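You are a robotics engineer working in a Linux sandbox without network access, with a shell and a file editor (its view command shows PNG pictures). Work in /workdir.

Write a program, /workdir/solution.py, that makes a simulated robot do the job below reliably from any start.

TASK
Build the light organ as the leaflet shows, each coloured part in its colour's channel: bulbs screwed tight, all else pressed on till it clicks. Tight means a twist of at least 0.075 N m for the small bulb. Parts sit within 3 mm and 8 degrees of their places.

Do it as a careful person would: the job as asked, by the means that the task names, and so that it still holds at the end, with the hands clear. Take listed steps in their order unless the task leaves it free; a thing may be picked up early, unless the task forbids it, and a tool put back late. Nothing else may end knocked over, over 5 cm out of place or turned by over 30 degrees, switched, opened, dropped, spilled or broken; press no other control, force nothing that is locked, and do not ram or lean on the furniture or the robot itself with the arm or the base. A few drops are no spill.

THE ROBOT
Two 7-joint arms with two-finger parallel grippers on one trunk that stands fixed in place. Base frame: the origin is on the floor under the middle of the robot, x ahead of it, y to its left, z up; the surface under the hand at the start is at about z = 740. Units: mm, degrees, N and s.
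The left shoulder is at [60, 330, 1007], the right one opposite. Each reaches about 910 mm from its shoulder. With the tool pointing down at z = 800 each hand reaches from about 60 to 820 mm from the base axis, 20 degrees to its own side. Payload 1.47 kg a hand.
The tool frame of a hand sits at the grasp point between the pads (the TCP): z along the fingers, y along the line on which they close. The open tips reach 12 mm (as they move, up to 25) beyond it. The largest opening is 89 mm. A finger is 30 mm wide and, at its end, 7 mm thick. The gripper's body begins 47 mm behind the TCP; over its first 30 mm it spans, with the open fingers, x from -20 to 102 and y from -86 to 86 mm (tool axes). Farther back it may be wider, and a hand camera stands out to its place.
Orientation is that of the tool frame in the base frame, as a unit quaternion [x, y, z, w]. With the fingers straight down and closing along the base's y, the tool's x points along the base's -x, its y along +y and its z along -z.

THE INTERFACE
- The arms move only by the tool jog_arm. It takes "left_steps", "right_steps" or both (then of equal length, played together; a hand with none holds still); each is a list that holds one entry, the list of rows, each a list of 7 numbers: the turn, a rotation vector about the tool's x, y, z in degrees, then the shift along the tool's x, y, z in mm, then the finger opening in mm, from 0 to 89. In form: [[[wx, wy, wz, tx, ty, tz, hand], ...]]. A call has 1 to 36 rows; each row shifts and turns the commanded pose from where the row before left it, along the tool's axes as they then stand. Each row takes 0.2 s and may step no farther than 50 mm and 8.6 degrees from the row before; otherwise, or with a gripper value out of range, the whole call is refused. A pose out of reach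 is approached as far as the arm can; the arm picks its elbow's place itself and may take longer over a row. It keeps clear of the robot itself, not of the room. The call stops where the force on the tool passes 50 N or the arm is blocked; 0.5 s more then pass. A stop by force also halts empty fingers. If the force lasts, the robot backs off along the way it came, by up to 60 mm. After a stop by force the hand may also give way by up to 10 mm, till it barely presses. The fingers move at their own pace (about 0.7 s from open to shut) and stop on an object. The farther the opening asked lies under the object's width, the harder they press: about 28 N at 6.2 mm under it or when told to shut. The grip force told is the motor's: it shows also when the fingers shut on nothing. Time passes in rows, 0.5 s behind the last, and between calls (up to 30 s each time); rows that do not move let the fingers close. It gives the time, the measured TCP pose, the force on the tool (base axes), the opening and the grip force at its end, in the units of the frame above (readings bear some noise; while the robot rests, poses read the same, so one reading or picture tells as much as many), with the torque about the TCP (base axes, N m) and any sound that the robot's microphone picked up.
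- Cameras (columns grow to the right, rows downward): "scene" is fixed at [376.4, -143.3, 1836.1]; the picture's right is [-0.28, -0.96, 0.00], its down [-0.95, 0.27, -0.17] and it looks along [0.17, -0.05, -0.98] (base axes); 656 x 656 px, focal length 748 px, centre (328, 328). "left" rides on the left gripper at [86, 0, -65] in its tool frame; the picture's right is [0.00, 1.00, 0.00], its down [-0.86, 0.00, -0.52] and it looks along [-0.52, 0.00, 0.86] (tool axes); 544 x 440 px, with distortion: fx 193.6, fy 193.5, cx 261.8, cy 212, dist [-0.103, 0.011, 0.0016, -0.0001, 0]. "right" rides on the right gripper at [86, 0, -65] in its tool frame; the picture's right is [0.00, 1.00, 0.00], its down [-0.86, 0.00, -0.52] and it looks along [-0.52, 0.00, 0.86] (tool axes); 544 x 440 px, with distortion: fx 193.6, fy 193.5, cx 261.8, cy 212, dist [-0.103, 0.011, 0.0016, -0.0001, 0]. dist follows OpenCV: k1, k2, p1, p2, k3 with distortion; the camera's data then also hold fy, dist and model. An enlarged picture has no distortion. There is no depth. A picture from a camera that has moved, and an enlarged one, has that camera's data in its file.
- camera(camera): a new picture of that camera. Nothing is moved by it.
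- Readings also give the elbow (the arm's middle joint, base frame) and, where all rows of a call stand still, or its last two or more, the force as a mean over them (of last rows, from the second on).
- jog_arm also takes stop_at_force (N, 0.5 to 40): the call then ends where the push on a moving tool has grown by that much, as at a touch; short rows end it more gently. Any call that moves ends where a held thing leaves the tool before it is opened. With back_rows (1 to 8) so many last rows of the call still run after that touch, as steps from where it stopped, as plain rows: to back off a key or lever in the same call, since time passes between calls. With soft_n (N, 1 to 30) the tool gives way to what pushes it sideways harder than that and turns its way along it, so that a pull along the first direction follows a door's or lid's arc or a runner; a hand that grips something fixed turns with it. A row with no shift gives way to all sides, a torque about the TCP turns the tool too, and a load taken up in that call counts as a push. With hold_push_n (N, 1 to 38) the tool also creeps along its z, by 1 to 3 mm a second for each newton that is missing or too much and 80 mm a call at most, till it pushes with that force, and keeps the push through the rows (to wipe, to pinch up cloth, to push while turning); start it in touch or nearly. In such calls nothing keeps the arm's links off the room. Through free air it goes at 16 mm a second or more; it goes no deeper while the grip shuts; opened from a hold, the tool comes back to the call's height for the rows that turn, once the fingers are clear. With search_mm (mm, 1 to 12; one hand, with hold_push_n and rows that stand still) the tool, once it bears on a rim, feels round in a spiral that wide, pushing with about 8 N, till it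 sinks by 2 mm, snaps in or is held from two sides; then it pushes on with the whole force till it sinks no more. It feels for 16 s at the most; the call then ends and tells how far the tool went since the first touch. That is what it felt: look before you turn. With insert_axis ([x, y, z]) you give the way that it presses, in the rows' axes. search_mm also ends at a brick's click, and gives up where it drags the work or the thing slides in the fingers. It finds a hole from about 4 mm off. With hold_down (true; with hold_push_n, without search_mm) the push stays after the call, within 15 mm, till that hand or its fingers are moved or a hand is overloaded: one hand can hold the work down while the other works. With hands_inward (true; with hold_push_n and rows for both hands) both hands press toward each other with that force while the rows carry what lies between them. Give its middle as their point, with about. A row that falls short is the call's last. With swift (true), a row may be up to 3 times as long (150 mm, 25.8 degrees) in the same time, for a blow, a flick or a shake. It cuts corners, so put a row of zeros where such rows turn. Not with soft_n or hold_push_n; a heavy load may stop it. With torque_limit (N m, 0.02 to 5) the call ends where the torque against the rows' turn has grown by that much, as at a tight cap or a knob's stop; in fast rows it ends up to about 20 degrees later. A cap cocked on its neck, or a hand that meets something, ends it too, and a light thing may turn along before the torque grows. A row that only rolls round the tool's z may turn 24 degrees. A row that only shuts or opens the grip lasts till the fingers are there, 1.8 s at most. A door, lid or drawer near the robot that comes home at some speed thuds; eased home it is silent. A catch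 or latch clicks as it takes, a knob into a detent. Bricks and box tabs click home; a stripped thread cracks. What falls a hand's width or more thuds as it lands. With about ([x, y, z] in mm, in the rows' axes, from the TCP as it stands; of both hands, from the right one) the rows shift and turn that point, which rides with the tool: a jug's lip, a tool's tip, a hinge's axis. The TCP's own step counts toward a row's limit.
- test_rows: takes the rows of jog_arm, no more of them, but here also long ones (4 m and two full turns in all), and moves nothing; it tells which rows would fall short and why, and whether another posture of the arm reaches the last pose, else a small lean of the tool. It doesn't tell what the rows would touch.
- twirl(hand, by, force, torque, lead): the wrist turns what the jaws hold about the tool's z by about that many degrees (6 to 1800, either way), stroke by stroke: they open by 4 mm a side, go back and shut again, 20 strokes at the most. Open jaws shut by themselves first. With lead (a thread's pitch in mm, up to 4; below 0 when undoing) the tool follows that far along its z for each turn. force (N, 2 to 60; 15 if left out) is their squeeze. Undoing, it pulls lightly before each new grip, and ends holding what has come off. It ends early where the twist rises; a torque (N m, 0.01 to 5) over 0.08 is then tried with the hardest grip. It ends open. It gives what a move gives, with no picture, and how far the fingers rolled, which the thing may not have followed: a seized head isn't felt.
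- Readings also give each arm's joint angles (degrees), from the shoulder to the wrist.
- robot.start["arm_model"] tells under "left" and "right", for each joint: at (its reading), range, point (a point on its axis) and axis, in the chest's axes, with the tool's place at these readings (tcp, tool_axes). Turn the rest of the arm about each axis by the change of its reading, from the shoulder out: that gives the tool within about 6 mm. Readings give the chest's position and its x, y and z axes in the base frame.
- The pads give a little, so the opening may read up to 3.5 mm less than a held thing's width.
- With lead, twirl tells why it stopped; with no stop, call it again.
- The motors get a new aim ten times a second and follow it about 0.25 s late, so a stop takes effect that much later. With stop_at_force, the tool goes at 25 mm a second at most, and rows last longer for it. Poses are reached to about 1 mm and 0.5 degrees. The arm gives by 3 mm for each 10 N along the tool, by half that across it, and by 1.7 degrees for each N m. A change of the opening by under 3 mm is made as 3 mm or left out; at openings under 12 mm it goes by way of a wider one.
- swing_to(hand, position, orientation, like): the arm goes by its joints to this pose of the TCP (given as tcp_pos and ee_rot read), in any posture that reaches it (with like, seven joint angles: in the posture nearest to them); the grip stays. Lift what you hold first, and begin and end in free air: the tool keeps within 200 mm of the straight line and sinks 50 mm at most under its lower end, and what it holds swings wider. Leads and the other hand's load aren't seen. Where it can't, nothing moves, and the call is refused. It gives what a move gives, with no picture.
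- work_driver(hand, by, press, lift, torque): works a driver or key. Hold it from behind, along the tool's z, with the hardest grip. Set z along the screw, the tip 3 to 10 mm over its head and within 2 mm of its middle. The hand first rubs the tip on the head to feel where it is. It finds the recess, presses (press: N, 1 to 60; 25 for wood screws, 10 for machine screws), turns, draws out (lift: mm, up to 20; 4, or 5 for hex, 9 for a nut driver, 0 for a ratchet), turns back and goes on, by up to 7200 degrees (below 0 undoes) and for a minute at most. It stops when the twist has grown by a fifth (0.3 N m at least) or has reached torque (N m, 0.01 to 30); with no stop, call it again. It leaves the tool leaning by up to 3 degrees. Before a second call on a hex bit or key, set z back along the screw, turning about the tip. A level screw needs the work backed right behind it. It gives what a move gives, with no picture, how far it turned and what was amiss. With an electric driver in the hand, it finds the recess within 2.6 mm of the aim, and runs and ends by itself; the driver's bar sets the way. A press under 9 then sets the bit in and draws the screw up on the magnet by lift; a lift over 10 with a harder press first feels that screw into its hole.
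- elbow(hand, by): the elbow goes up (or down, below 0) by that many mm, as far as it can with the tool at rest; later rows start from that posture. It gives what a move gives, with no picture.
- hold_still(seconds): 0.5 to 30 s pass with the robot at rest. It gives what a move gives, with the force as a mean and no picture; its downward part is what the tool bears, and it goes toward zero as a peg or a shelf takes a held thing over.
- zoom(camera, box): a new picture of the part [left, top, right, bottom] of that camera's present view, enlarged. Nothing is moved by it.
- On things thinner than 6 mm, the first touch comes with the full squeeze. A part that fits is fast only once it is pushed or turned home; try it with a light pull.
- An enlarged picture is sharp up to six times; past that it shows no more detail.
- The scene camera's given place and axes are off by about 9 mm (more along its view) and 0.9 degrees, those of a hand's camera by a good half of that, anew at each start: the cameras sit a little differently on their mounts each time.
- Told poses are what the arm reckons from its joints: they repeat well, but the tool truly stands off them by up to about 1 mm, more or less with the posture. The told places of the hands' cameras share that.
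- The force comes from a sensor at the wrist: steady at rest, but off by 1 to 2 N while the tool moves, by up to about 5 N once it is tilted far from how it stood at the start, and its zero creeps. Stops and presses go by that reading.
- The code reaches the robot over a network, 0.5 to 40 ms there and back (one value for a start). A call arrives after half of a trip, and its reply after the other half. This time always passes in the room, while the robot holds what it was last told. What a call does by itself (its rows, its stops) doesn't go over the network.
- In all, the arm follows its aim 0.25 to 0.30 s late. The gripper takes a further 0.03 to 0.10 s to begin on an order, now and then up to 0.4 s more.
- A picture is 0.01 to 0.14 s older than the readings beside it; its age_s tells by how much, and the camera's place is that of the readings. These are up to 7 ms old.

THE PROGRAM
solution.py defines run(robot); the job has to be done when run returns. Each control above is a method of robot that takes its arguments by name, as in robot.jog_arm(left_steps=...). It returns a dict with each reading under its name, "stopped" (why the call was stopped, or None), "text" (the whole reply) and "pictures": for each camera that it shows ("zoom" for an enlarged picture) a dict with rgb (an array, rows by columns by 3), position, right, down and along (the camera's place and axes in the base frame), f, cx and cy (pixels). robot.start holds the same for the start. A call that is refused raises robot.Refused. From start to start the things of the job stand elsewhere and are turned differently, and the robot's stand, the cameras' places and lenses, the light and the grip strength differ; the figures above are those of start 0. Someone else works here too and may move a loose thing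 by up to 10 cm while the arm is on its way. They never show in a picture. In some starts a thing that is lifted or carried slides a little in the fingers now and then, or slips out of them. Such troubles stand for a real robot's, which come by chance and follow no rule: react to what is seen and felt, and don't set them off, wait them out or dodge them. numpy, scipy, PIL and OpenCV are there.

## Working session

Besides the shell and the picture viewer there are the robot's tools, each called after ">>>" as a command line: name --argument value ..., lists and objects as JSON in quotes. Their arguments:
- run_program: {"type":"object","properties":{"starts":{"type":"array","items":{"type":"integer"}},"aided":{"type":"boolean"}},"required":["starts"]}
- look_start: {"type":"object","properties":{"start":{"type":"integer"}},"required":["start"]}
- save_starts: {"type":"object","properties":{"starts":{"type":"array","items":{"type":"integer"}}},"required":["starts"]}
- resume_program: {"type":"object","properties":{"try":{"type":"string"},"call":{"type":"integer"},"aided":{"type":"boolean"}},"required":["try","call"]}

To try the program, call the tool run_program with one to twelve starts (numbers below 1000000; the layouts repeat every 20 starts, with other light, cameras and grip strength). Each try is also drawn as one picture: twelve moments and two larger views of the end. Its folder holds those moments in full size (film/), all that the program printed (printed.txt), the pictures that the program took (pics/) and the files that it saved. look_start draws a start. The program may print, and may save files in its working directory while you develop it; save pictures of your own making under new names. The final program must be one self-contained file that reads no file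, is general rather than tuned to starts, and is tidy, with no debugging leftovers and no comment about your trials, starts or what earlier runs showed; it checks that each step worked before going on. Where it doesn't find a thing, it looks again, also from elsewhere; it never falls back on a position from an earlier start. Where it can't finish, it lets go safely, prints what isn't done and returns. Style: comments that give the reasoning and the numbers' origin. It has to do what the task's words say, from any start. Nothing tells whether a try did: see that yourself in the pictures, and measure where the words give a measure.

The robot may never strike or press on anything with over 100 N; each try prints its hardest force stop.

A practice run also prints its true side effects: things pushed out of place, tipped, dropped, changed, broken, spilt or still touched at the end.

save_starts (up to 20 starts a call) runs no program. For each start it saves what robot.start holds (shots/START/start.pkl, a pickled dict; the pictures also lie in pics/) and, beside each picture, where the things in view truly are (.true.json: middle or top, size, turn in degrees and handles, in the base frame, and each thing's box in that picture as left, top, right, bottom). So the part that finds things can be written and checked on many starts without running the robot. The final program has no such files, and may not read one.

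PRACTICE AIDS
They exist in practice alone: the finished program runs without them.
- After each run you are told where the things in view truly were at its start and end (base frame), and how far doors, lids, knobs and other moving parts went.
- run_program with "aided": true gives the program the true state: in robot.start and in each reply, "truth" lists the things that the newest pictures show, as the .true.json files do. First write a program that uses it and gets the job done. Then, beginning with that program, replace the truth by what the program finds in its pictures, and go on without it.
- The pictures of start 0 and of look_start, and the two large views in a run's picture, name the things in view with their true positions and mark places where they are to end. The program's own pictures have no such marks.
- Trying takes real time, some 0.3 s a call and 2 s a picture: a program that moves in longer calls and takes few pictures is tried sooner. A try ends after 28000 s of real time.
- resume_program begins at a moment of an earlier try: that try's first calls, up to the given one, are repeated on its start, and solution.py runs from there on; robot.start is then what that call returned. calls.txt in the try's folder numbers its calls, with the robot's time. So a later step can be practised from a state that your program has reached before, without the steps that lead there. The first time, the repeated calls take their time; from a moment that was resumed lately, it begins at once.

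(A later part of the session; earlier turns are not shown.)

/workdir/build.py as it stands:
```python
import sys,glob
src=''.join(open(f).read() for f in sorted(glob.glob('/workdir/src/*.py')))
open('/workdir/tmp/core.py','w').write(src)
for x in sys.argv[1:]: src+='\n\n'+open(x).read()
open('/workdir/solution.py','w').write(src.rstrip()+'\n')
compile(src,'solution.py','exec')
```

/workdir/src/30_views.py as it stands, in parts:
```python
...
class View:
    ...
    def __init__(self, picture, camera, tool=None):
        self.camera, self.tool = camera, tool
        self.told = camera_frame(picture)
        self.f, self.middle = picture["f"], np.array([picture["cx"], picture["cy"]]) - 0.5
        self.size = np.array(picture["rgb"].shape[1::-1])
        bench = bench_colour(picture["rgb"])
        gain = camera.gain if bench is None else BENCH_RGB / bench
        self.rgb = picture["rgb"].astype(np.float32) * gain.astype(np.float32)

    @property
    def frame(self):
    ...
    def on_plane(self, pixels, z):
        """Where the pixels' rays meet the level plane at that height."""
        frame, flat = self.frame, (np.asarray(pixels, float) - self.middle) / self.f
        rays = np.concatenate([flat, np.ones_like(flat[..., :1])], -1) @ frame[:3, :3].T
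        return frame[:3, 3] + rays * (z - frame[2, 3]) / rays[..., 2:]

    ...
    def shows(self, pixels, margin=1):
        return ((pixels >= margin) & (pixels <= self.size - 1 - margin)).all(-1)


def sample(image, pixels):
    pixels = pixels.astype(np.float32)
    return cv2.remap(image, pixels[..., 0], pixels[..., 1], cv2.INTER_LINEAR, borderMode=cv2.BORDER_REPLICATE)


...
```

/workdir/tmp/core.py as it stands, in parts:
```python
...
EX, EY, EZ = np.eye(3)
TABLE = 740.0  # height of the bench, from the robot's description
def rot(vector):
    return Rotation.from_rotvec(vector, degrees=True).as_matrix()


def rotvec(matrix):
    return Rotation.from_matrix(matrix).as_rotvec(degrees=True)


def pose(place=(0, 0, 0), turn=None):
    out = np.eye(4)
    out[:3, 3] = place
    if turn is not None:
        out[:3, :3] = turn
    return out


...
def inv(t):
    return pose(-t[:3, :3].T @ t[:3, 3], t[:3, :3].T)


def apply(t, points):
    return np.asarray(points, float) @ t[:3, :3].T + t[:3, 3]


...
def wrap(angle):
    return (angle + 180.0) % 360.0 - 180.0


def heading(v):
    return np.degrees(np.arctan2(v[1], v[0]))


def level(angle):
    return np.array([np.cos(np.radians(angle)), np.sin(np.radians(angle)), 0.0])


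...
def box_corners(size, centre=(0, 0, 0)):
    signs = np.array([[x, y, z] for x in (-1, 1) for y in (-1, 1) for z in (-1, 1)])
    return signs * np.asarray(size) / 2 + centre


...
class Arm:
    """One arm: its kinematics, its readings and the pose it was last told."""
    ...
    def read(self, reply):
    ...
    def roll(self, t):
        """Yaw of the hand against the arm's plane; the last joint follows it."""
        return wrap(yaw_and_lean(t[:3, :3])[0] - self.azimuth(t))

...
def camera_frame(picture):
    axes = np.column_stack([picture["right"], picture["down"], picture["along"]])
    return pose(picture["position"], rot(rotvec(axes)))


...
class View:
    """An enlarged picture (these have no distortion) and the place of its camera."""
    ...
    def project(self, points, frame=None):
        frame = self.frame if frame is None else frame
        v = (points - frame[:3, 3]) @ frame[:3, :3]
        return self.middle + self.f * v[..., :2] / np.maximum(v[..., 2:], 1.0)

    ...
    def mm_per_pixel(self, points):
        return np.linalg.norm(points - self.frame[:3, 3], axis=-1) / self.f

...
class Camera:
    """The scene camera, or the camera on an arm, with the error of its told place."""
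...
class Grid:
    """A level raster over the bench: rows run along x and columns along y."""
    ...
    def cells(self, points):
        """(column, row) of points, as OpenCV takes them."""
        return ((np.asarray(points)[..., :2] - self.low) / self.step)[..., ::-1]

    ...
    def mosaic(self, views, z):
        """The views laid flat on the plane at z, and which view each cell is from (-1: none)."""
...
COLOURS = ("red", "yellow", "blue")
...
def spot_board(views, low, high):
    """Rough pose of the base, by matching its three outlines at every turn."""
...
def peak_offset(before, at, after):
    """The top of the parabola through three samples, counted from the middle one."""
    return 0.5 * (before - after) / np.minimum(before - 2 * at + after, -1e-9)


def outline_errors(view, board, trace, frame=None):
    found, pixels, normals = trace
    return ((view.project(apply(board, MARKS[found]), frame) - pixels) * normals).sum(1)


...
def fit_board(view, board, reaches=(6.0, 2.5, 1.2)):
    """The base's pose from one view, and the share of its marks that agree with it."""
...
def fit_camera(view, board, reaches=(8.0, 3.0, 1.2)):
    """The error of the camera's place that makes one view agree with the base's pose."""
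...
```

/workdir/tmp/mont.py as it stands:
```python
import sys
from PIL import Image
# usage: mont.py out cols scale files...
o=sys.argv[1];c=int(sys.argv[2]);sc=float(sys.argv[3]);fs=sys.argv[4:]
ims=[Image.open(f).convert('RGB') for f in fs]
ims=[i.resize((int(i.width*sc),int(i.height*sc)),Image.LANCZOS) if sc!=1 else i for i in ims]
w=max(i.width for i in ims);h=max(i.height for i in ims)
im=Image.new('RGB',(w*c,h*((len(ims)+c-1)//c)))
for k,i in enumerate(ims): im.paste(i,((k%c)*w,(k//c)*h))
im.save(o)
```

```bash
cd /workdir && cat > tmp/off.py <<'EOF'
import sys,pickle,json,time
sys.path.insert(0,'/workdir/tmp')
from core import *
from PIL import Image
class FakeRobot:
    def __init__(s,start): s.start=start
def load(S,run='007'):
    st=pickle.load(open(f'/workdir/shots/{S%20}/start.pkl','rb'))
    r=FakeRobot(st); L,R=Arm(r,'left'),Arm(r,'right')
    cams={'scene':Camera(r,'scene'),'left':Camera(r,'left',L),'right':Camera(r,'right',R)}
    pics,b,el,er=pickle.load(open(f'/workdir/runs/{run}_start{S}/pics.pkl','rb'))
    cams['left'].error=el; cams['right'].error=er
    views=[(tag,View(p,cams[c],None if c=='scene' else camera_frame(p)@inv(cams[c].mount))) for tag,c,p in pics]
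    truth={}
    for c in ('scene','left','right'):
        for t in json.load(open(f'/workdir/shots/{S%20}/pics/000_{c}.true.json'))['things']: truth[(t['name'],tuple(t['centre']))]=t
    return cams,views,b,list(truth.values()),(L,R)
def save(rgb,name,flip=False):
    a=np.clip(rgb,0,255).astype(np.uint8)
    if flip: a=a[::-1,::-1]
    Image.fromarray(a).save('/workdir/tmp/'+name)
def scene_cal(cams,views,b):
    v=[v for t,v in views if t=='sboard'][0]
    b0,sh=fit_board(v,spot_board([v],b[:2,3]-40,b[:2,3]+40))
    return v,b0,sh
STARTS=[0,1,2,3,4,5,6,7,9,12,13,18]
EOF
cat > tmp/t1.py <<'EOF'
from off import *
S=int(sys.argv[1])
cams,views,b,truth,_=load(S)
v,b0,sh=scene_cal(cams,views,b); print(b0[:3,3],b[:3,3],sh)
cams['scene'].error=inv(v.told)@b@inv(b0)@v.told
e,tr=fit_camera(v,b); cams['scene'].error=e; print(e[:3,3],rotvec(e[:3,:3]),len(tr[0]),np.median(abs(outline_errors(v,b,tr))))
g=Grid((220,-820),(960,200),0.7)
rgb,src=g.mosaic([v for t,v in views if t=='tile'],748)
for t in truth:
    c=g.cells(np.array(t['centre'])); cv2.circle(rgb,tuple(int(x) for x in c),2,(255,0,255),-1)
save(rgb,'a.png',True)
EOF
python3 build.py && cd tmp && python3 t1.py 2
```

```text
[ 575.56534681 -223.41104633  759.63473868] [ 576.80209826 -240.27366312  761.92110637] 1.0
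[ 6.84845715 -2.73458666  0.38420671] [ 0.28062831  0.45188098 -0.03136291] 285 0.009979977435426042
```

View /workdir/tmp/a.png

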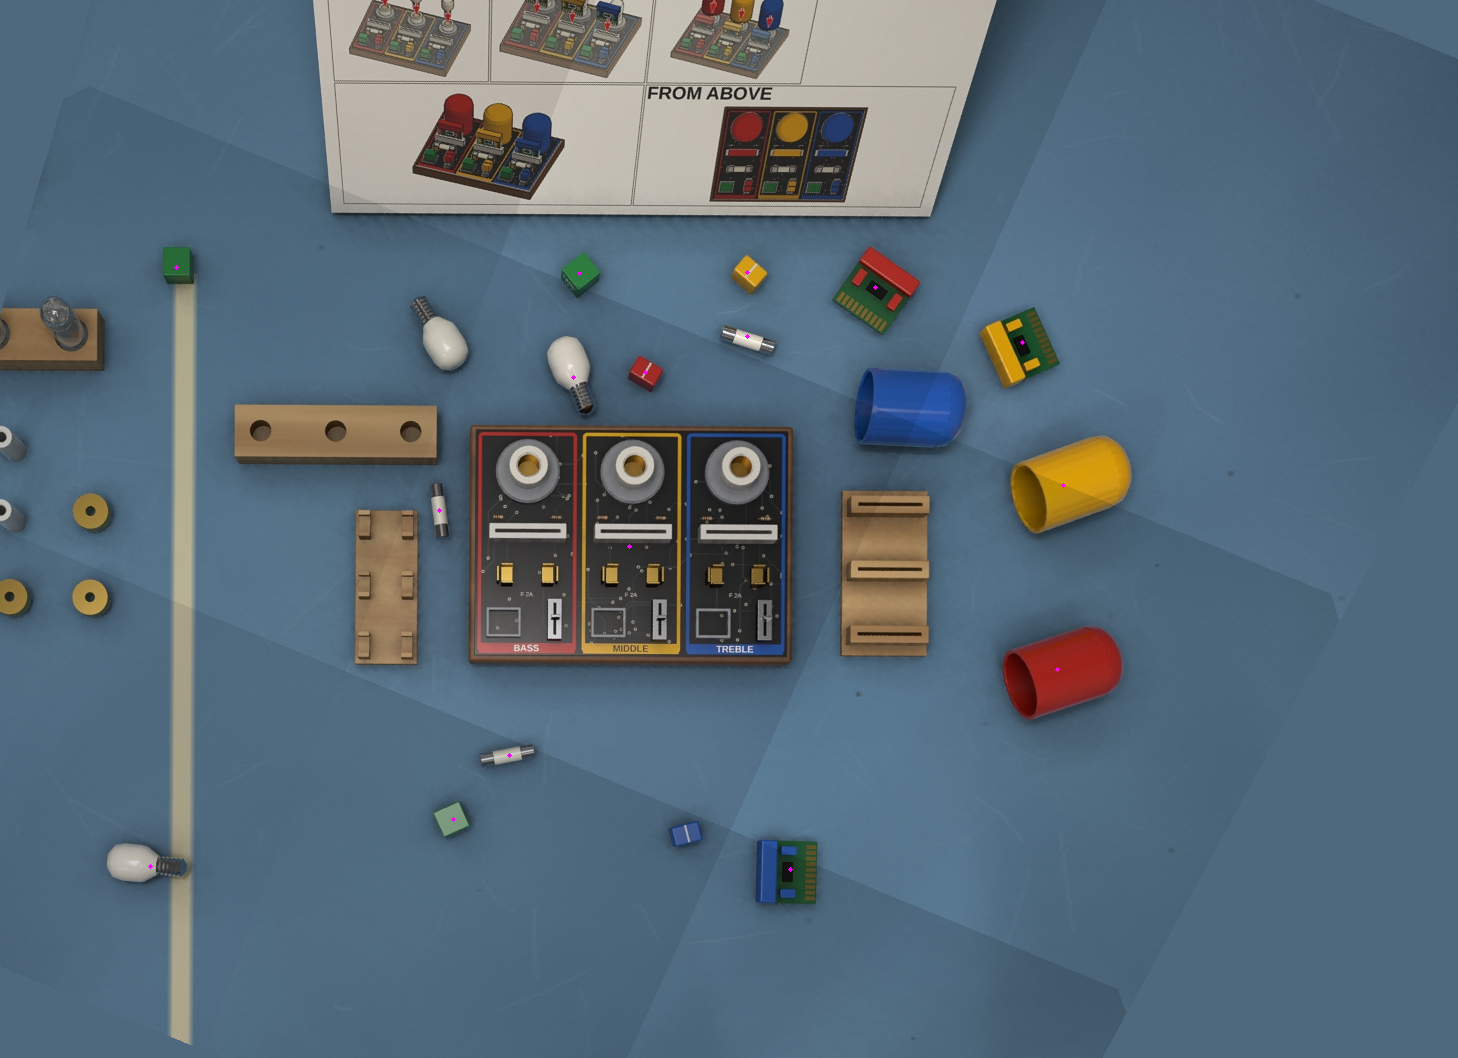

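```bash
cd /workdir/tmp && cat >> off.py <<'EOF'
def load_cal(S):
    cams,views,b,truth,arms=load(S)
    v,b0,sh=scene_cal(cams,views,b)
    cams['scene'].error=inv(v.told)@b@inv(b0)@v.told
    e,tr=fit_camera(v,b); cams['scene'].error=e
    return cams,views,b,truth,arms
def crop(views,c,r,n=160):
    best=None
    for v in views:
        p=v.project(np.array(c,float)); m=np.minimum(p,v.size-p).min()
        if best is None or m>best[0]: best=(m,v,p)
    m,v,p=best
    k=r/v.mm_per_pixel(np.array(c,float))
    u=np.linspace(-k,k,n); P=np.stack(np.meshgrid(u,u),-1)+p
    return cv2.remap(v.rgb,P[...,0].astype(np.float32),P[...,1].astype(np.float32),cv2.INTER_CUBIC)
def tile(ims,cols):
    while len(ims)%cols: ims.append(ims[0]*0)
    return np.vstack([np.hstack(ims[i:i+cols]) for i in range(0,len(ims),cols)])
EOF
cat > t2.py <<'EOF'
from off import *
ims=[]
for S in STARTS:
    cams,views,b,truth,_=load_cal(S)
    for t in truth:
        if t['name']=='lamp relay':
            im=crop([v for g,v in views if g=='tile'],t['centre'],22)*1.4
            cv2.putText(im,f"{S} {t['yaw']:.0f}",(2,12),0,0.45,(255,255,255)); ims.append(im)
save(tile(ims,9),'a.png')
EOF
python3 t2.py
```

```text
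(no output)
```

View /workdir/tmp/a.png

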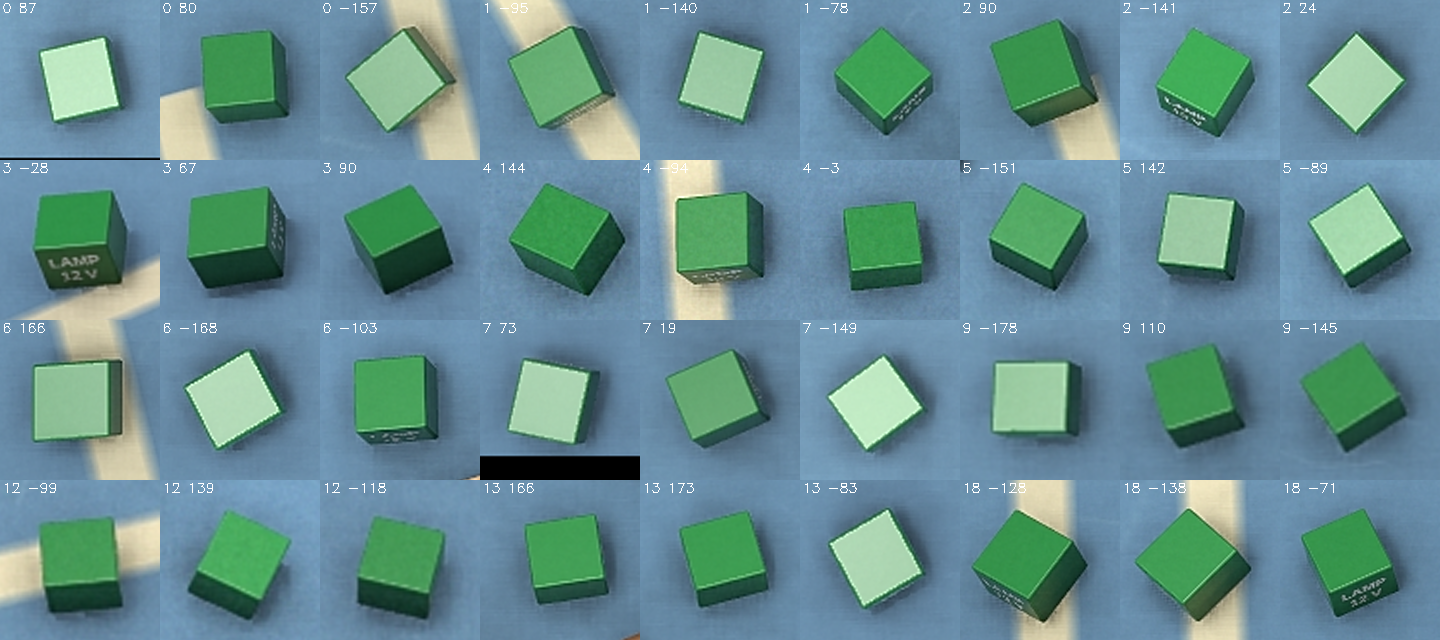

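```bash
cd /workdir && ls runs/002_start0/pics && python3 tmp/mont.py tmp/a.png 4 0.5 $(ls runs/002_start0/pics/*zoom.png | head -16)
```

```text
000_left.json
000_left.png
000_right.json
000_right.png
000_scene.json
000_scene.png
001_zoom.json
001_zoom.png
002_zoom.json
002_zoom.png
003_zoom.json
003_zoom.png
004_zoom.json
004_zoom.png
005_zoom.json
005_zoom.png
006_zoom.json
006_zoom.png
007_zoom.json
007_zoom.png
008_zoom.json
008_zoom.png
009_zoom.json
009_zoom.png
010_zoom.json
010_zoom.png
011_zoom.json
011_zoom.png
012_zoom.json
012_zoom.png
013_zoom.json
013_zoom.png
```

View /workdir/tmp/a.png

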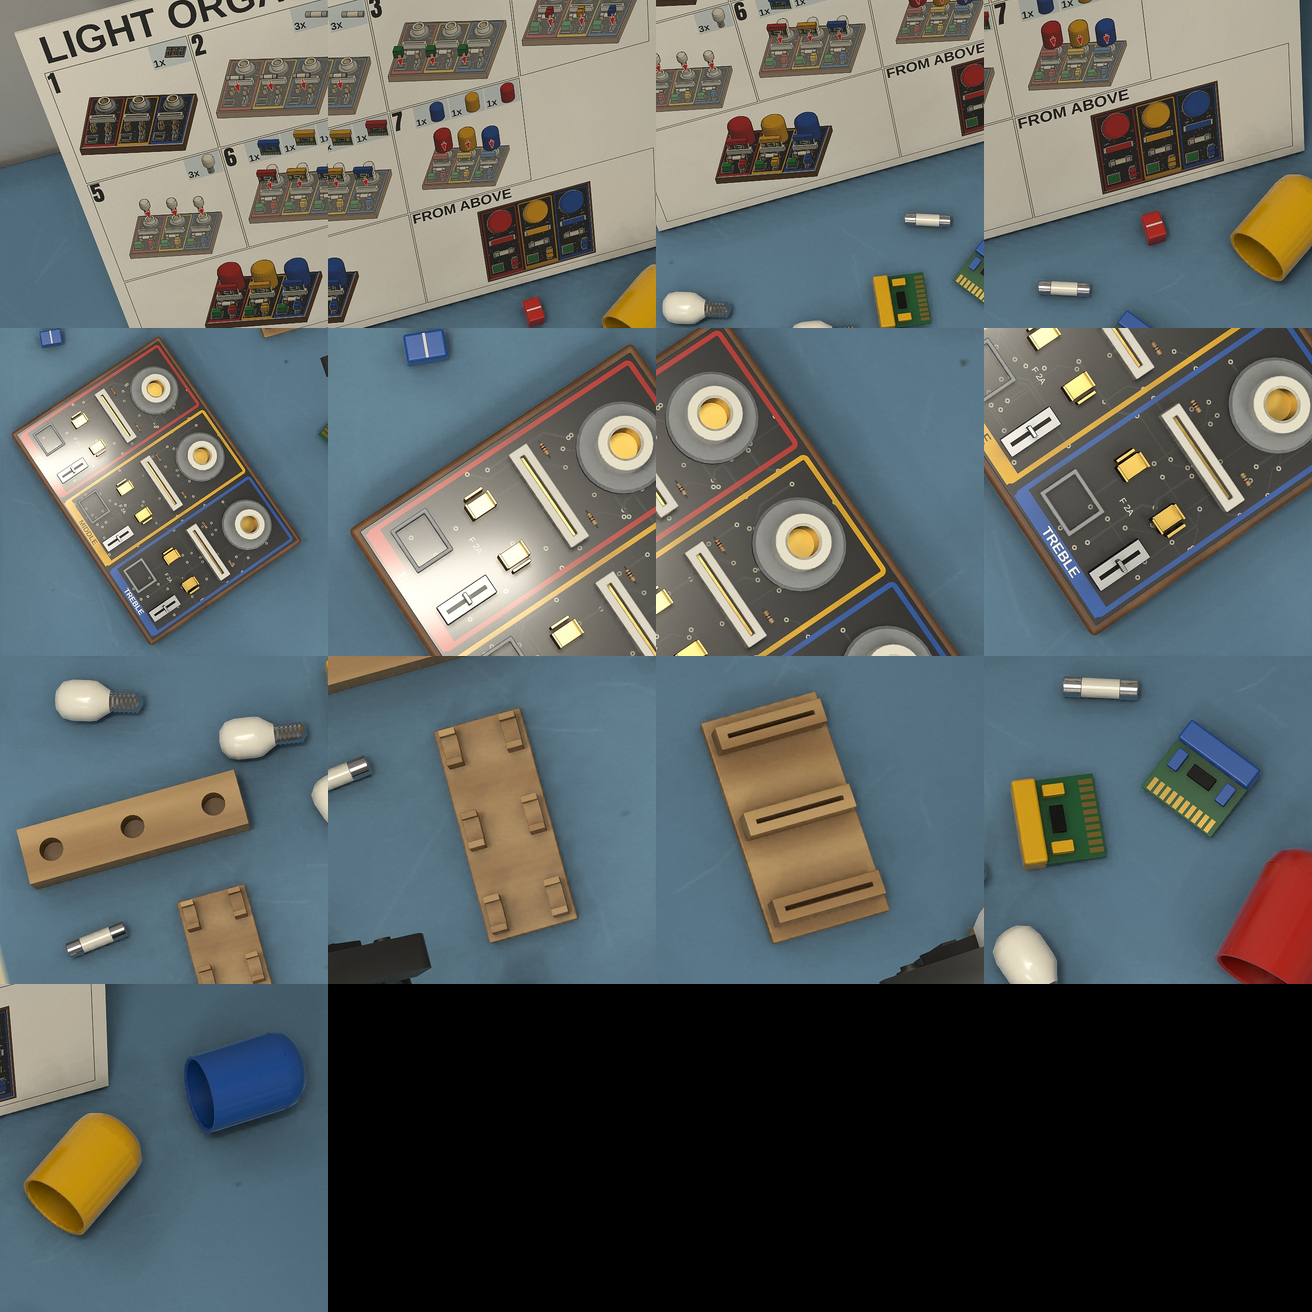

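```bash
cd /workdir && python3 tmp/mont.py tmp/a.png 6 0.45 $(ls runs/005_start2/pics/*zoom.png) && python3 -c "
import pickle
st=pickle.load(open('shots/0/start.pkl','rb'))
print(st['arm_model']['right']['range'],st['arm_model']['left']['range'])
print([k for k in st])
"; cat runs/005_start2/calls.txt | cut -c1-200 | head -20
```

```text
[[-175.0, 175.0], [-116.0, 118.0], [-175.0, 175.0], [-3.0, 181.0], [-175.0, 175.0], [-95.0, 178.0], [-175.0, 175.0]] [[-175.0, 175.0], [-116.0, 118.0], [-175.0, 175.0], [-3.0, 181.0], [-175.0, 175.0], [-95.0, 178.0], [-175.0, 175.0]]
['stopped', 'text', 'time', 'left_tcp_pos', 'left_ee_rot', 'left_wrist_force', 'left_ft_torque', 'left_finger_gap', 'left_grip_force', 'left_joint angles', 'left_elbow', 'right_tcp_pos', 'right_ee_rot', 'right_wrist_force', 'right_ft_torque', 'right_finger_gap', 'right_grip_force', 'right_joint angles', 'right_elbow', 'chest position', 'chest axes', 'pictures', 'arm_model']
1 2.0 s swing_to
2 4.6 s swing_to
3 5.5 s jog_arm
4 5.5 s zoom
5 6.5 s jog_arm
6 9.7 s swing_to
7 10.7 s jog_arm
8 10.7 s zoom
9 11.7 s jog_arm
10 15.4 s swing_to
11 16.3 s jog_arm
12 16.4 s zoom
13 17.3 s jog_arm
14 19.3 s swing_to
15 20.3 s jog_arm
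16 20.3 s zoom
17 21.3 s jog_arm
18 24.5 s swing_to
19 25.5 s jog_arm
20 25.5 s zoom
```

View /workdir/tmp/a.png

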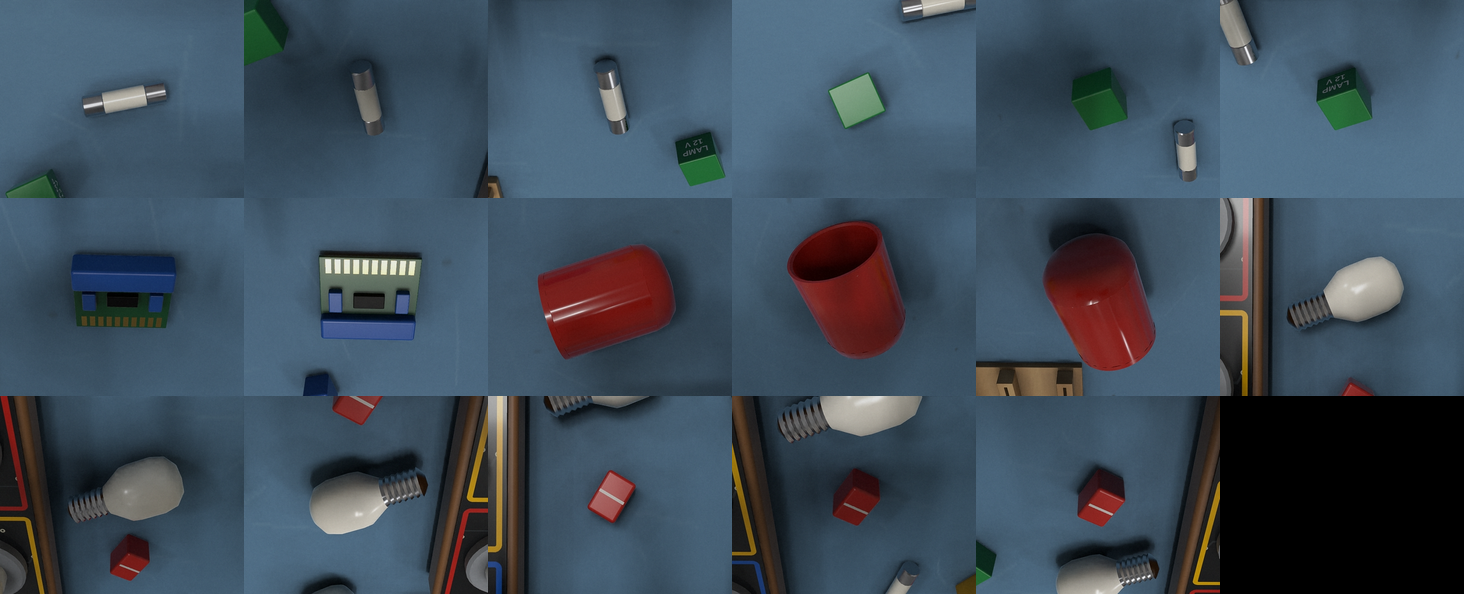

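```bash
cd /workdir/tmp && cat > t3.py <<'EOF'
from off import *
def ramp(x,a,b): return np.clip((x-a)/(b-a),0,1)
def member(rgb,name):
    r,g,b=np.moveaxis(rgb,-1,0); L=rgb.mean(-1)+10
    if name=='red': return ramp((r-1.5*g+.5*b)/L,.15,.45)
    if name=='yellow': return ramp((np.minimum(r,g)-b)/L,.25,.6)
    if name=='blue': return ramp((b-1.5*g+.5*r)/L,.15,.35)*ramp((b-r)/L,0,.2)
    if name=='green': return ramp((g-np.maximum(r,b))/L,0,.15)
    if name=='grey': return ramp((r-b)/L,-.33,-.1)*ramp((r-b)/L,.26,.16)*ramp(abs(g-(r+b)/2)/L,.16,.08)
    if name=='white': return member(rgb,'grey')*ramp(L,70,130)
out=[]
for S in map(int,sys.argv[1:]):
    cams,views,b,truth,_=load_cal(S)
    g=Grid((280,-760),(900,160),1.0)
    rgb,src=g.mosaic([v for t,v in views if t=='tile'],748)
    m=sum(member(rgb,n)[...,None]*np.array(c) for n,c in (('red',(255,0,0)),('yellow',(255,200,0)),('blue',(40,80,255)),('green',(0,220,0)),('grey',(90,90,90)),('white',(160,160,160))))
    out.append(np.hstack([rgb[::-1,::-1],m[::-1,::-1]]))
save(cv2.resize(np.vstack(out).astype(np.float32),None,fx=.8,fy=.8,interpolation=cv2.INTER_AREA),'a.png')
EOF
python3 t3.py 0 3 6
```

```text
(no output)
```

View /workdir/tmp/a.png

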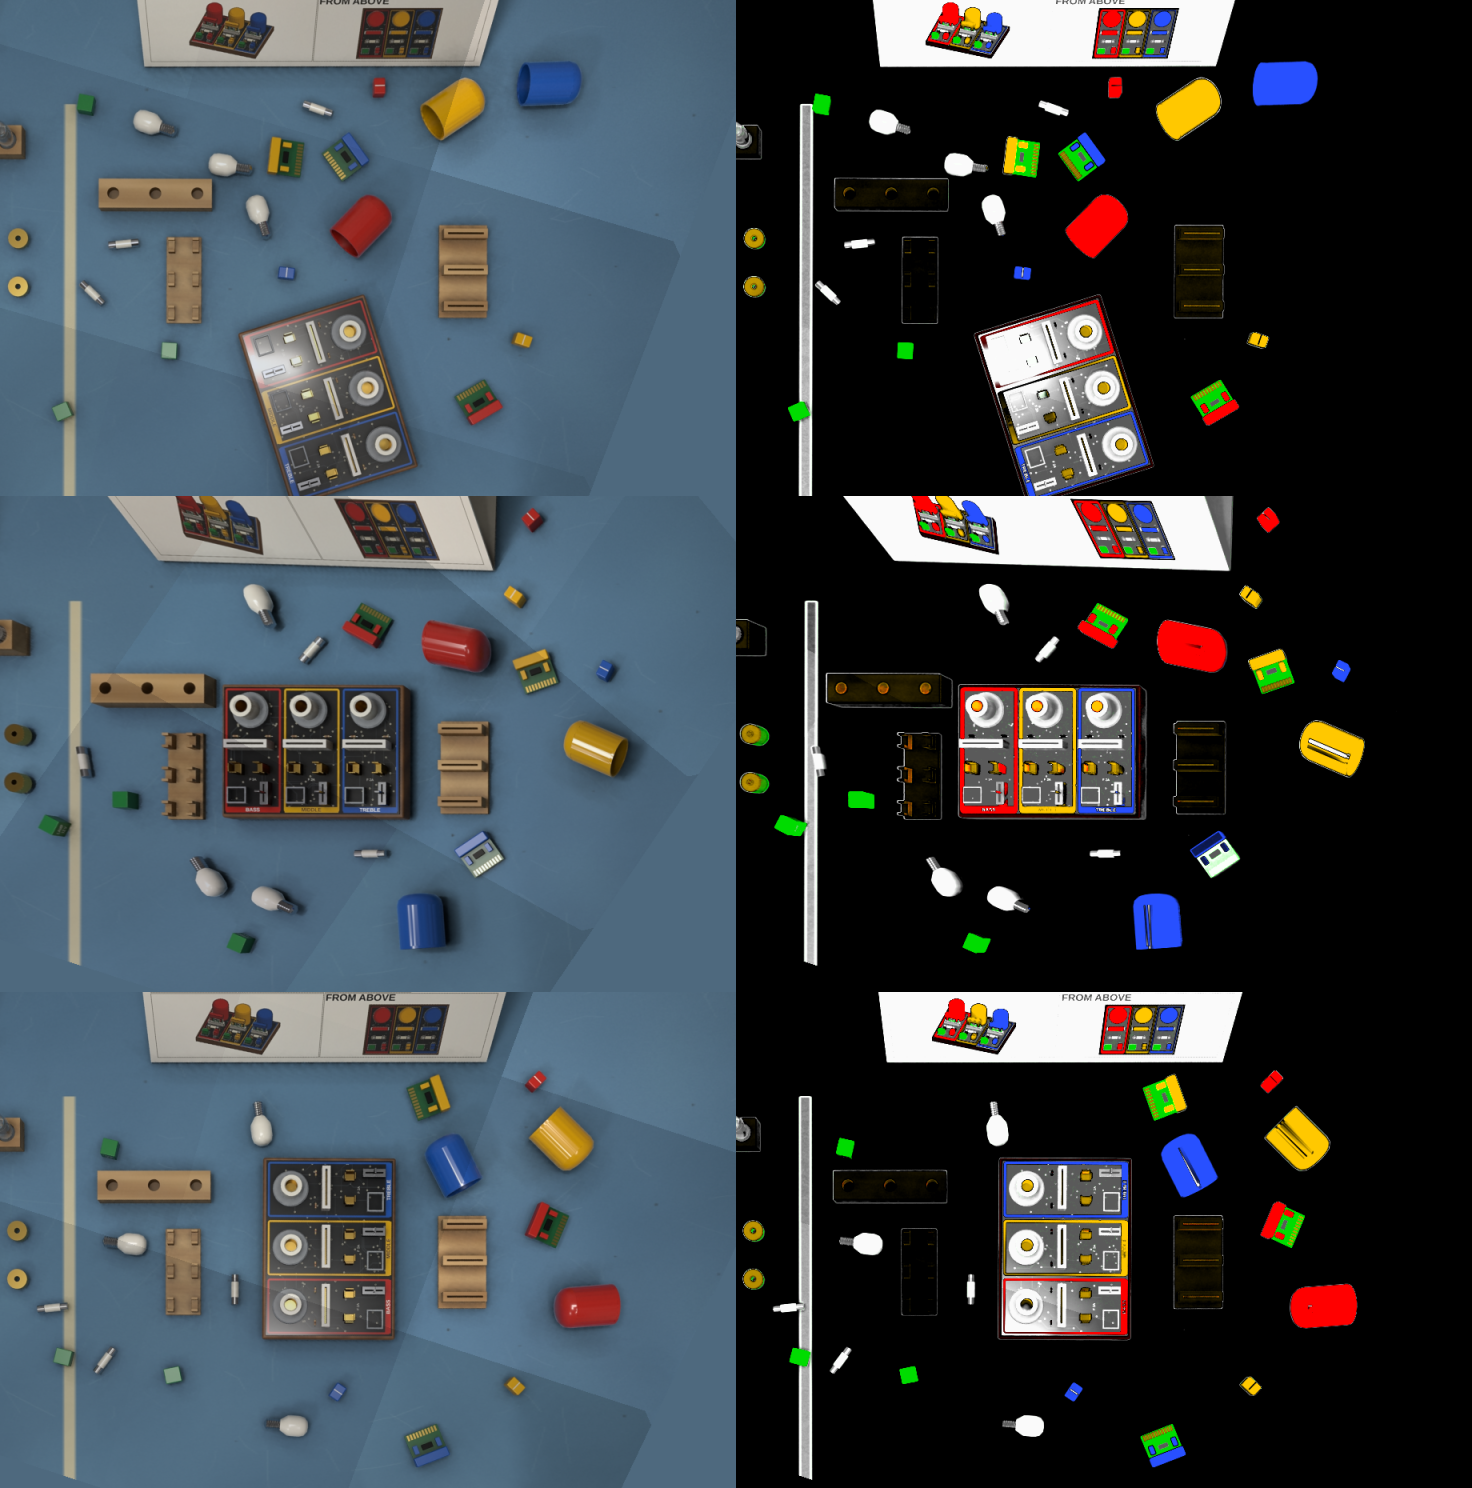

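```bash
cd /workdir/tmp && cat > t4.py <<'EOF'
from off import *
for S in STARTS:
    cams,views,b,truth,_=load_cal(S)
    g=Grid((280,-760),(900,160),1.0)
    rgb,src=g.mosaic([v for t,v in views if t=='tile'],746)
    r,gg,bl=np.moveaxis(rgb,-1,0); L=rgb.mean(-1)+10; w=(r-bl)/L
    col=np.median(w[60:450,800:900],0).argmax()+800
    s=f"{S} tape y={col-760} w={np.percentile(w[60:450,col],[10,50,90]).round(2)} L={np.median(L[60:450,col]):.0f} |"
    for t in truth:
        if t['name'] in('cartridge fuse','small bulb'):
            c=np.round(g.cells(np.array(t['centre']))).astype(int)
            p=rgb[c[1]-2:c[1]+3,c[0]-2:c[0]+3].reshape(-1,3); m=np.median(p,0)
            s+=f" {t['name'][-4:]} {(m[0]-m[2])/(m.mean()+10):.2f}/{m.mean():.0f}"
    print(s)
EOF
python3 t4.py
```

```text
0 tape y=72 w=[0.18 0.2  0.2 ] L=172 | fuse 0.07/199 bulb 0.08/180 fuse 0.07/193 bulb 0.08/179 fuse 0.05/195
1 tape y=42 w=[-0.42 -0.41  0.67] L=115 | fuse 0.08/185 bulb 0.09/202 fuse 0.08/186 bulb 0.08/189 fuse 0.08/172
2 tape y=74 w=[0.19 0.19 0.2 ] L=166 | fuse 0.06/183 bulb 0.08/171 fuse 0.11/214 bulb 0.09/195 fuse 0.10/183
3 tape y=68 w=[0.19 0.19 0.2 ] L=165 | fuse 0.06/203 bulb -0.02/57 fuse 0.07/157 bulb 0.05/146 fuse 0.04/180
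4 tape y=72 w=[0.19 0.2  0.21] L=167 | fuse 0.09/188 bulb 0.10/223 fuse 0.10/178 bulb 0.09/177 fuse 0.05/204
5 tape y=75 w=[0.19 0.21 0.21] L=177 | fuse 0.08/162 bulb 0.08/164 fuse 0.08/198 bulb 0.07/171 fuse 0.09/162
6 tape y=73 w=[0.19 0.19 0.21] L=166 | fuse 0.08/175 bulb 0.07/187 fuse 0.07/183 bulb 0.07/180 fuse 0.07/182
7 tape y=76 w=[0.19 0.19 0.19] L=164 | fuse 0.07/197 bulb 0.09/186 fuse 0.07/178 bulb 0.10/188 fuse 0.10/189
9 tape y=75 w=[0.2  0.2  0.21] L=168 | fuse 0.08/186 bulb 0.08/187 fuse 0.07/188 bulb 0.08/176 fuse 0.08/179
12 tape y=91 w=[-0.43 -0.41  0.66] L=113 | fuse 0.08/187 bulb 0.08/193 fuse 0.08/193 bulb 0.09/195 fuse 0.08/176
13 tape y=95 w=[-0.41 -0.41  0.48] L=114 | fuse 0.10/194 bulb 0.10/190 fuse 0.11/180 bulb 0.09/233 fuse 0.07/189
18 tape y=98 w=[-0.44 -0.42  0.54] L=111 | fuse 0.07/174 bulb 0.07/164 fuse 0.07/203 bulb 0.09/179 fuse 0.10/177
```

```bash
cd /workdir && cat > src/50_parts.py <<'EOF'
# --------------------------------------------------------------------------
# The loose parts. Each has its frame in its middle, turned as the board's
# frame is once it is fitted. Their measures are taken from enlarged pictures.
# --------------------------------------------------------------------------

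def revolved(profile, sides=24):
    """Points of a body of revolution about z, from its (z, radius) profile."""
    return np.array([r * level(a) + z * EZ for z, r in profile for a in np.arange(sides) * 360 / sides])


class Kind:
    """A kind of part: convex pieces with their tones (None for the channel's
    colour), and the ways it can rest, each a turn and the height of its middle."""

    def __init__(self, name, pieces, rests, symmetry=360):
        self.name, self.pieces, self.rests, self.symmetry = name, pieces, rests, symmetry
        self.points = np.vstack([points for points, _ in pieces])
        self.size = np.ptp(self.points, axis=0)
        self.radius = np.linalg.norm(self.points, axis=1).max()


UPRIGHT, LYING, ON_END = np.eye(3), rot(90 * EX), rot(90 * EY)
FUSE = Kind("fuse", [(revolved([(-19, 5.1), (19, 5.1)]) @ ON_END, "grey")], [(UPRIGHT, 5.1)], 180)
RELAY = Kind("relay", [(box_corners((19, 15.5, 20)), "green")], [(LYING, 7.75), (UPRIGHT, 10), (ON_END, 9.5)], 180)
CAP = Kind("fader cap", [(box_corners((14, 20, 15)), None)], [(UPRIGHT, 7.5), (ON_END, 7), (LYING, 10)], 180)
BULB = Kind("bulb", [(revolved([(27, 3), (26.3, 6), (22.5, 11.3), (16, 13), (6, 13), (1, 12.5), (-8, 6.8)]), "grey"),
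                     (revolved([(-8, 6.5), (-24, 6.5), (-26, 3)]), "grey")], [(LYING, 13)])
CARD = Kind("filter card", [(box_corners((44, 12, 10), (0, 0, 16)), None),
                            (box_corners((44, 1.6, 32), (0, 0, -5)), "green")], [(rot(84 * EX), 4.9)])
DOME = Kind("dome", [(revolved([(-33.5, 25), (19.2, 25), (26.5, 23.3), (32.2, 17), (33.5, 8)], 32), None)],
            [(LYING, 25), (UPRIGHT, 33.5)])


class Part:
    """A part with its pose, and the share of its outline that the pictures bore out."""

    def __init__(self, kind, colour, place, score=0.0):
        self.kind, self.colour, self.pose, self.score = kind, colour, place, score

    def __str__(self):
        return f"{self.colour} {self.kind.name}" if self.colour else self.kind.name

    @property
    def centre(self):
        return self.pose[:3, 3]

    @property
    def points(self):
        return apply(self.pose, self.kind.points)

    def at(self, place, score=0.0):
        return Part(self.kind, self.colour, place, score)


def ramp(x, low, high):
    return np.clip((x - low) / (high - low), 0, 1)


def tone(rgb, name):
    """How surely (0 to 1) each pixel is of that tone. The limits lie between the
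    parts' colours, in glare or shade, and those of the bench, its tape and the racks."""
    r, g, b = np.moveaxis(rgb / (rgb.mean(-1, keepdims=True) + 10), -1, 0)
    if name == "red":
        return ramp(r - 1.5 * g + 0.5 * b, 0.15, 0.45)
    if name == "yellow":
        return ramp(np.minimum(r, g) - b, 0.25, 0.6)
    if name == "blue":
        return ramp(b - 1.5 * g + 0.5 * r, 0.12, 0.28) * ramp(b - r, 0.0, 0.2)
    if name == "green":
        return ramp(g - np.maximum(r, b), 0.0, 0.12)
    grey = ramp(r - b, -0.3, -0.12) * ramp(r - b, 0.18, 0.13) * ramp(abs(g - (r + b) / 2), 0.14, 0.07)
    return grey if name == "grey" else grey * ramp(rgb.mean(-1), 70, 120)


def outline(view, points, spacing):
    """Points along the outline of a convex piece: places, pixels and outward normals."""
    pixels = view.project(points)
    ring = cv2.convexHull(pixels.astype(np.float32), returnPoints=False)[:, 0]
    ring = np.r_[ring, ring[0]]
    edges = np.diff(pixels[ring], axis=0)
    ends = np.r_[0, np.cumsum(np.linalg.norm(edges, axis=1))]
    count = max(12, int(ends[-1] * view.mm_per_pixel(points[0]) / spacing))
    at = np.interp((np.arange(count) + 0.5) * ends[-1] / count, ends, np.arange(len(ring)))
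    k, share = at.astype(int), (at % 1)[:, None]
    places = points[ring[k]] * (1 - share) + points[ring[k + 1]] * share
    normals = edges[k, ::-1] * [1, -1] / np.linalg.norm(edges[k], axis=1, keepdims=True)
    return places, view.project(places), normals


def inside(pixels, others, margin):
    """Which pixels lie in the convex hull of the others, grown by the margin."""
    hull = cv2.convexHull(others.astype(np.float32))[:, 0]
    edges = np.roll(hull, -1, 0) - hull
    normals = edges[:, ::-1] * [1, -1] / np.linalg.norm(edges, axis=1, keepdims=True)
    return (pixels @ normals.T - (hull * normals).sum(1)).max(1) < margin


def edge_offsets(view, part, reach, hidden=None):
    """Looks across the part's outline for the edges of its tones. For each point
    in sight: its place, the direction across the outline, how far out the edge
    is, and how clear it is."""
    found, frame = [], view.frame
    scale = view.mm_per_pixel(part.centre)
    step = max(reach / 8, 0.7 * scale)
    across = np.arange(-12, 13) * step
    pieces = [(apply(part.pose, points), name or part.colour) for points, name in part.kind.pieces]
    for k, (points, name) in enumerate(pieces):
        places, pixels, normals = outline(view, points, max(1.0, reach / 2))
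        keep = view.shows(pixels, 3)
        for j, (other, other_name) in enumerate(pieces):
            if j < k or (j > k and other_name == name):
                keep &= ~inside(pixels, view.project(other), 1.0 / scale)
        if hidden is not None:
            keep &= ~hidden(view, places)
        if not keep.any():
            continue
        places, pixels, normals = places[keep], pixels[keep], normals[keep]
        profile = tone(sample(view.smooth, pixels[:, None] + across[:, None] / scale * normals[:, None]), name)
        fall = cv2.filter2D(profile, -1, np.array([[0.2, 0.35, 0.45, 0, -0.45, -0.35, -0.2]]))
        j = 3 + (fall * np.exp(-0.3 * (across / reach) ** 2) * (abs(across) <= reach + step))[:, 3:-3].argmax(1)
        near = [fall[np.arange(len(j)), j + i] for i in (-1, 0, 1)]
        offset = across[j] + step * np.clip(peak_offset(*near), -1, 1)
        depth = -((pixels - view.middle) * normals).sum(1, keepdims=True) / view.f
        found.append(np.column_stack([places, np.hstack([normals, depth]) @ frame[:3, :3].T, offset, near[1]]))
    return np.vstack(found) if found else np.zeros((0, 8))


RESTING = (50, 50, 0.02, 0.02, 0.02, 50)  # a part on the bench may only slide and turn about z


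def fit_part(views, part, reaches, spread=RESTING, axes=UPRIGHT, hidden=None):
    """The part moved till its outline lies on the edges in the views. spread says
    how far it may be off along and about the axes. Blur makes a part look a
    little larger, so the outline may grow as well."""
    x, start = np.zeros(7), part.pose
    prior = np.diag(1 / np.r_[spread, 0.25] ** 2)
    for reach in reaches:
        edges = np.vstack([edge_offsets(view, part, reach, hidden) for view in views])
        if len(edges) < 10:
            return part.at(part.pose)
        lever = np.radians(np.cross(edges[:, :3] - part.centre, edges[:, 3:6]))
        jac = np.column_stack([edges[:, 3:6] @ axes, lever @ axes, np.ones(len(edges))])
        offsets, step = edges[:, 6] - x[6], np.zeros(7)
        for scale in (reach, reach / 2, reach / 4, reach / 6):
            weight = ramp(edges[:, 7], 0.15, 0.6) / (1 + ((offsets - jac @ step) / scale) ** 2) / 0.5 ** 2
            step = np.linalg.solve(jac.T * weight @ jac + prior, jac.T * weight @ offsets - prior @ x)
        x += step
        agree = np.exp(-((offsets - jac @ step) / 0.8) ** 2) * ramp(edges[:, 7], 0.15, 0.5)
        part = part.at(pose(start[:3, 3] + axes @ x[:3], rot(axes @ x[3:6]) @ start[:3, :3]), agree.mean())
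    return part


def find_at(view, kind, colour, pixel):
    """The best fit, over all ways of resting and all turns, of a part seen round that pixel."""
    fits = []
    for turn, height in kind.rests:
        place = view.on_plane(pixel, TABLE + height)
        for yaw in range(0, kind.symmetry, 30):
            guess = Part(kind, colour, pose(place, rot(yaw * EZ) @ turn))
            fits.append(fit_part([view], guess, (kind.radius / 3, kind.radius / 5)))
    fits.sort(key=lambda part: -part.score)
    return max((fit_part([view], part, (4, 3, 2, 1.5)) for part in fits[:4]), key=lambda part: part.score)


EOF
python3 - <<'EOF'
p='/workdir/src/30_views.py'
s=open(p).read()
s=s.replace("""        self.rgb = picture["rgb"].astype(np.float32) * gain.astype(np.float32)
""","""        self.rgb = picture["rgb"].astype(np.float32) * gain.astype(np.float32)
        self.smooth = cv2.GaussianBlur(self.rgb, (0, 0), 0.8)  # with less grain
""")
open(p,'w').write(s)
EOF
python3 build.py; cd tmp; cat >> off.py <<'EOF'
KN={'cartridge fuse':FUSE,'lamp relay':RELAY,'fader cap':CAP,'small bulb':BULB,'filter card':CARD,'lamp dome':DOME}
def kind_of(t):
    for k,v in KN.items():
        if t['name'].endswith(k): return v,(t['name'].split()[0] if t['name'].split()[0] in COLOURS else None)
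    return None,None
def best_view(views,c):
    return max(views,key=lambda v:np.minimum(v.project(c),v.size-v.project(c)).min())
def draw(v,part,n=160,r=None,hidden=None):
    p=v.project(part.centre); k=(r or part.kind.radius*1.35)/v.mm_per_pixel(part.centre)
    u=np.linspace(-k,k,n); P=np.stack(np.meshgrid(u,u),-1)+p
    im=cv2.remap(v.rgb,P[...,0].astype(np.float32),P[...,1].astype(np.float32),cv2.INTER_CUBIC)*1.2
    for pts,_ in part.kind.pieces:
        pl,px,nn=outline(v,apply(part.pose,pts),part.kind.radius/12)
        h=np.zeros(len(pl),bool) if hidden is None else hidden(v,pl)
        for q,hh in zip((px-p+k)/(2*k)*(n-1),h): cv2.circle(im,(int(round(q[0])),int(round(q[1]))),0,(0,255,255) if hh else (255,0,255),-1)
    cv2.putText(im,f"{part.score:.2f}",(2,12),0,0.45,(255,255,255))
    return im
EOF
cat > t5.py <<'EOF'
from off import *
ims=[]
for S in map(int,sys.argv[1:]):
    cams,views,b,truth,_=load_cal(S)
    tiles=[v for g,v in views if g=='tile']
    t0=time.time()
    for t in truth:
        k,col=kind_of(t)
        if k is None: continue
        c=np.array(t['centre']); v=best_view(tiles,c)
        p=find_at(v,k,col,v.project(c+[2,-2,0]))
        ims.append(draw(v,p,100))
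        print(S,str(p),(p.centre-c).round(1),round(wrap(heading(p.pose[:3,0])-t['yaw'])),round(p.score,2))
    print(time.time()-t0)
save(tile(ims,15),'a.png')
EOF
python3 t5.py 0 3 6 | head -52
```

```text
0 red filter card [-1.3 -0.2 -0.1] 0 0.7
0 fuse [-0.8 -1.7  0.1] -1 0.68
0 relay [ 0.  -0.2 -0.3] 0 0.96
0 red fader cap [-0.9 -1.5  0.5] 180 0.91
0 bulb [ 1.2 -0.2 -0. ] -85 0.67
0 red dome [-1.4 -0.6 -0. ] 90 0.97
0 yellow filter card [-0.9 -1.5 -0.1] 0 0.68
0 fuse [ 0.6 -0.2  0.1] -179 0.62
0 relay [ 0.9 -0.8 -0.3] 0 0.85
0 yellow fader cap [-1.4 -0.5  0.5] 1 0.78
0 bulb [ 0.2 -0.3 -0. ] -93 0.7
0 yellow dome [-1.5 -0.1 -0. ] 90 0.92
0 blue filter card [-0.4 -0.6 -0.1] 0 0.92
0 fuse [ 0.  -0.9  0.1] 180 0.65
0 relay [ 0.2 -0.1 -0.3] -179 0.92
0.4400672912597656
3 red filter card [ 0.1 -0.4 -0.1] 0 0.68
3 fuse [-0.8  0.5  0.1] 0 0.65
3 relay [ 0.1  0.5 -0.3] -178 0.78
3 red fader cap [-0.4  0.1  0.5] 0 0.89
3 bulb [ 0.2  1.2 -0. ] -88 0.72
3 red dome [-0.4  1.2 -0. ] 90 0.92
3 yellow filter card [-1.8  0.2 -0.1] 0 0.83
3 fuse [1.8 2.8 0.1] -1 0.49
3 relay [-0.5  1.7 -0.3] 0 0.72
3 yellow fader cap [-0.2 -0.4  0.5] 179 0.79
3 bulb [0.3 0.7 0. ] -92 0.68
3 yellow dome [-1.5  0.2 -0. ] 90 0.93
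3 blue filter card [-1.2  0.9 -0.1] 0 0.89
3 fuse [-0.2 -8.7  0.1] 179 0.51
3 relay [ 0.3  1.  -0.3] -1 0.78
0.5044522285461426
6 red filter card [ 0.5  0.5 -0.1] 0 0.76
6 fuse [1.1 0.8 0.1] 0 0.56
6 relay [ 0.2  0.6 -0.3] 0 0.84
6 red fader cap [0.6 0.7 0. ] 21 0.87
6 bulb [-0.8 -0.3 -0. ] -86 0.64
6 red dome [ 0.3  0.1 -0. ] 90 0.87
6 yellow filter card [ 0.7  0.8 -0.1] 1 0.77
6 fuse [-0.1  1.2  0.1] 2 0.6
6 relay [ 0.5  1.4 -0.3] 180 0.94
6 yellow fader cap [ 0.9 -1.   0.5] 1 0.84
6 bulb [ 0.1 -0.2  0. ] -88 0.73
6 yellow dome [ 1.   0.8 -0. ] 90 0.84
6 blue filter card [ 0.4  0.4 -0.1] 0 0.7
6 fuse [-0.   0.9  0.1] -179 0.6
6 relay [ 1.8  1.8 -0.3] 180 0.87
0.4150981903076172
```

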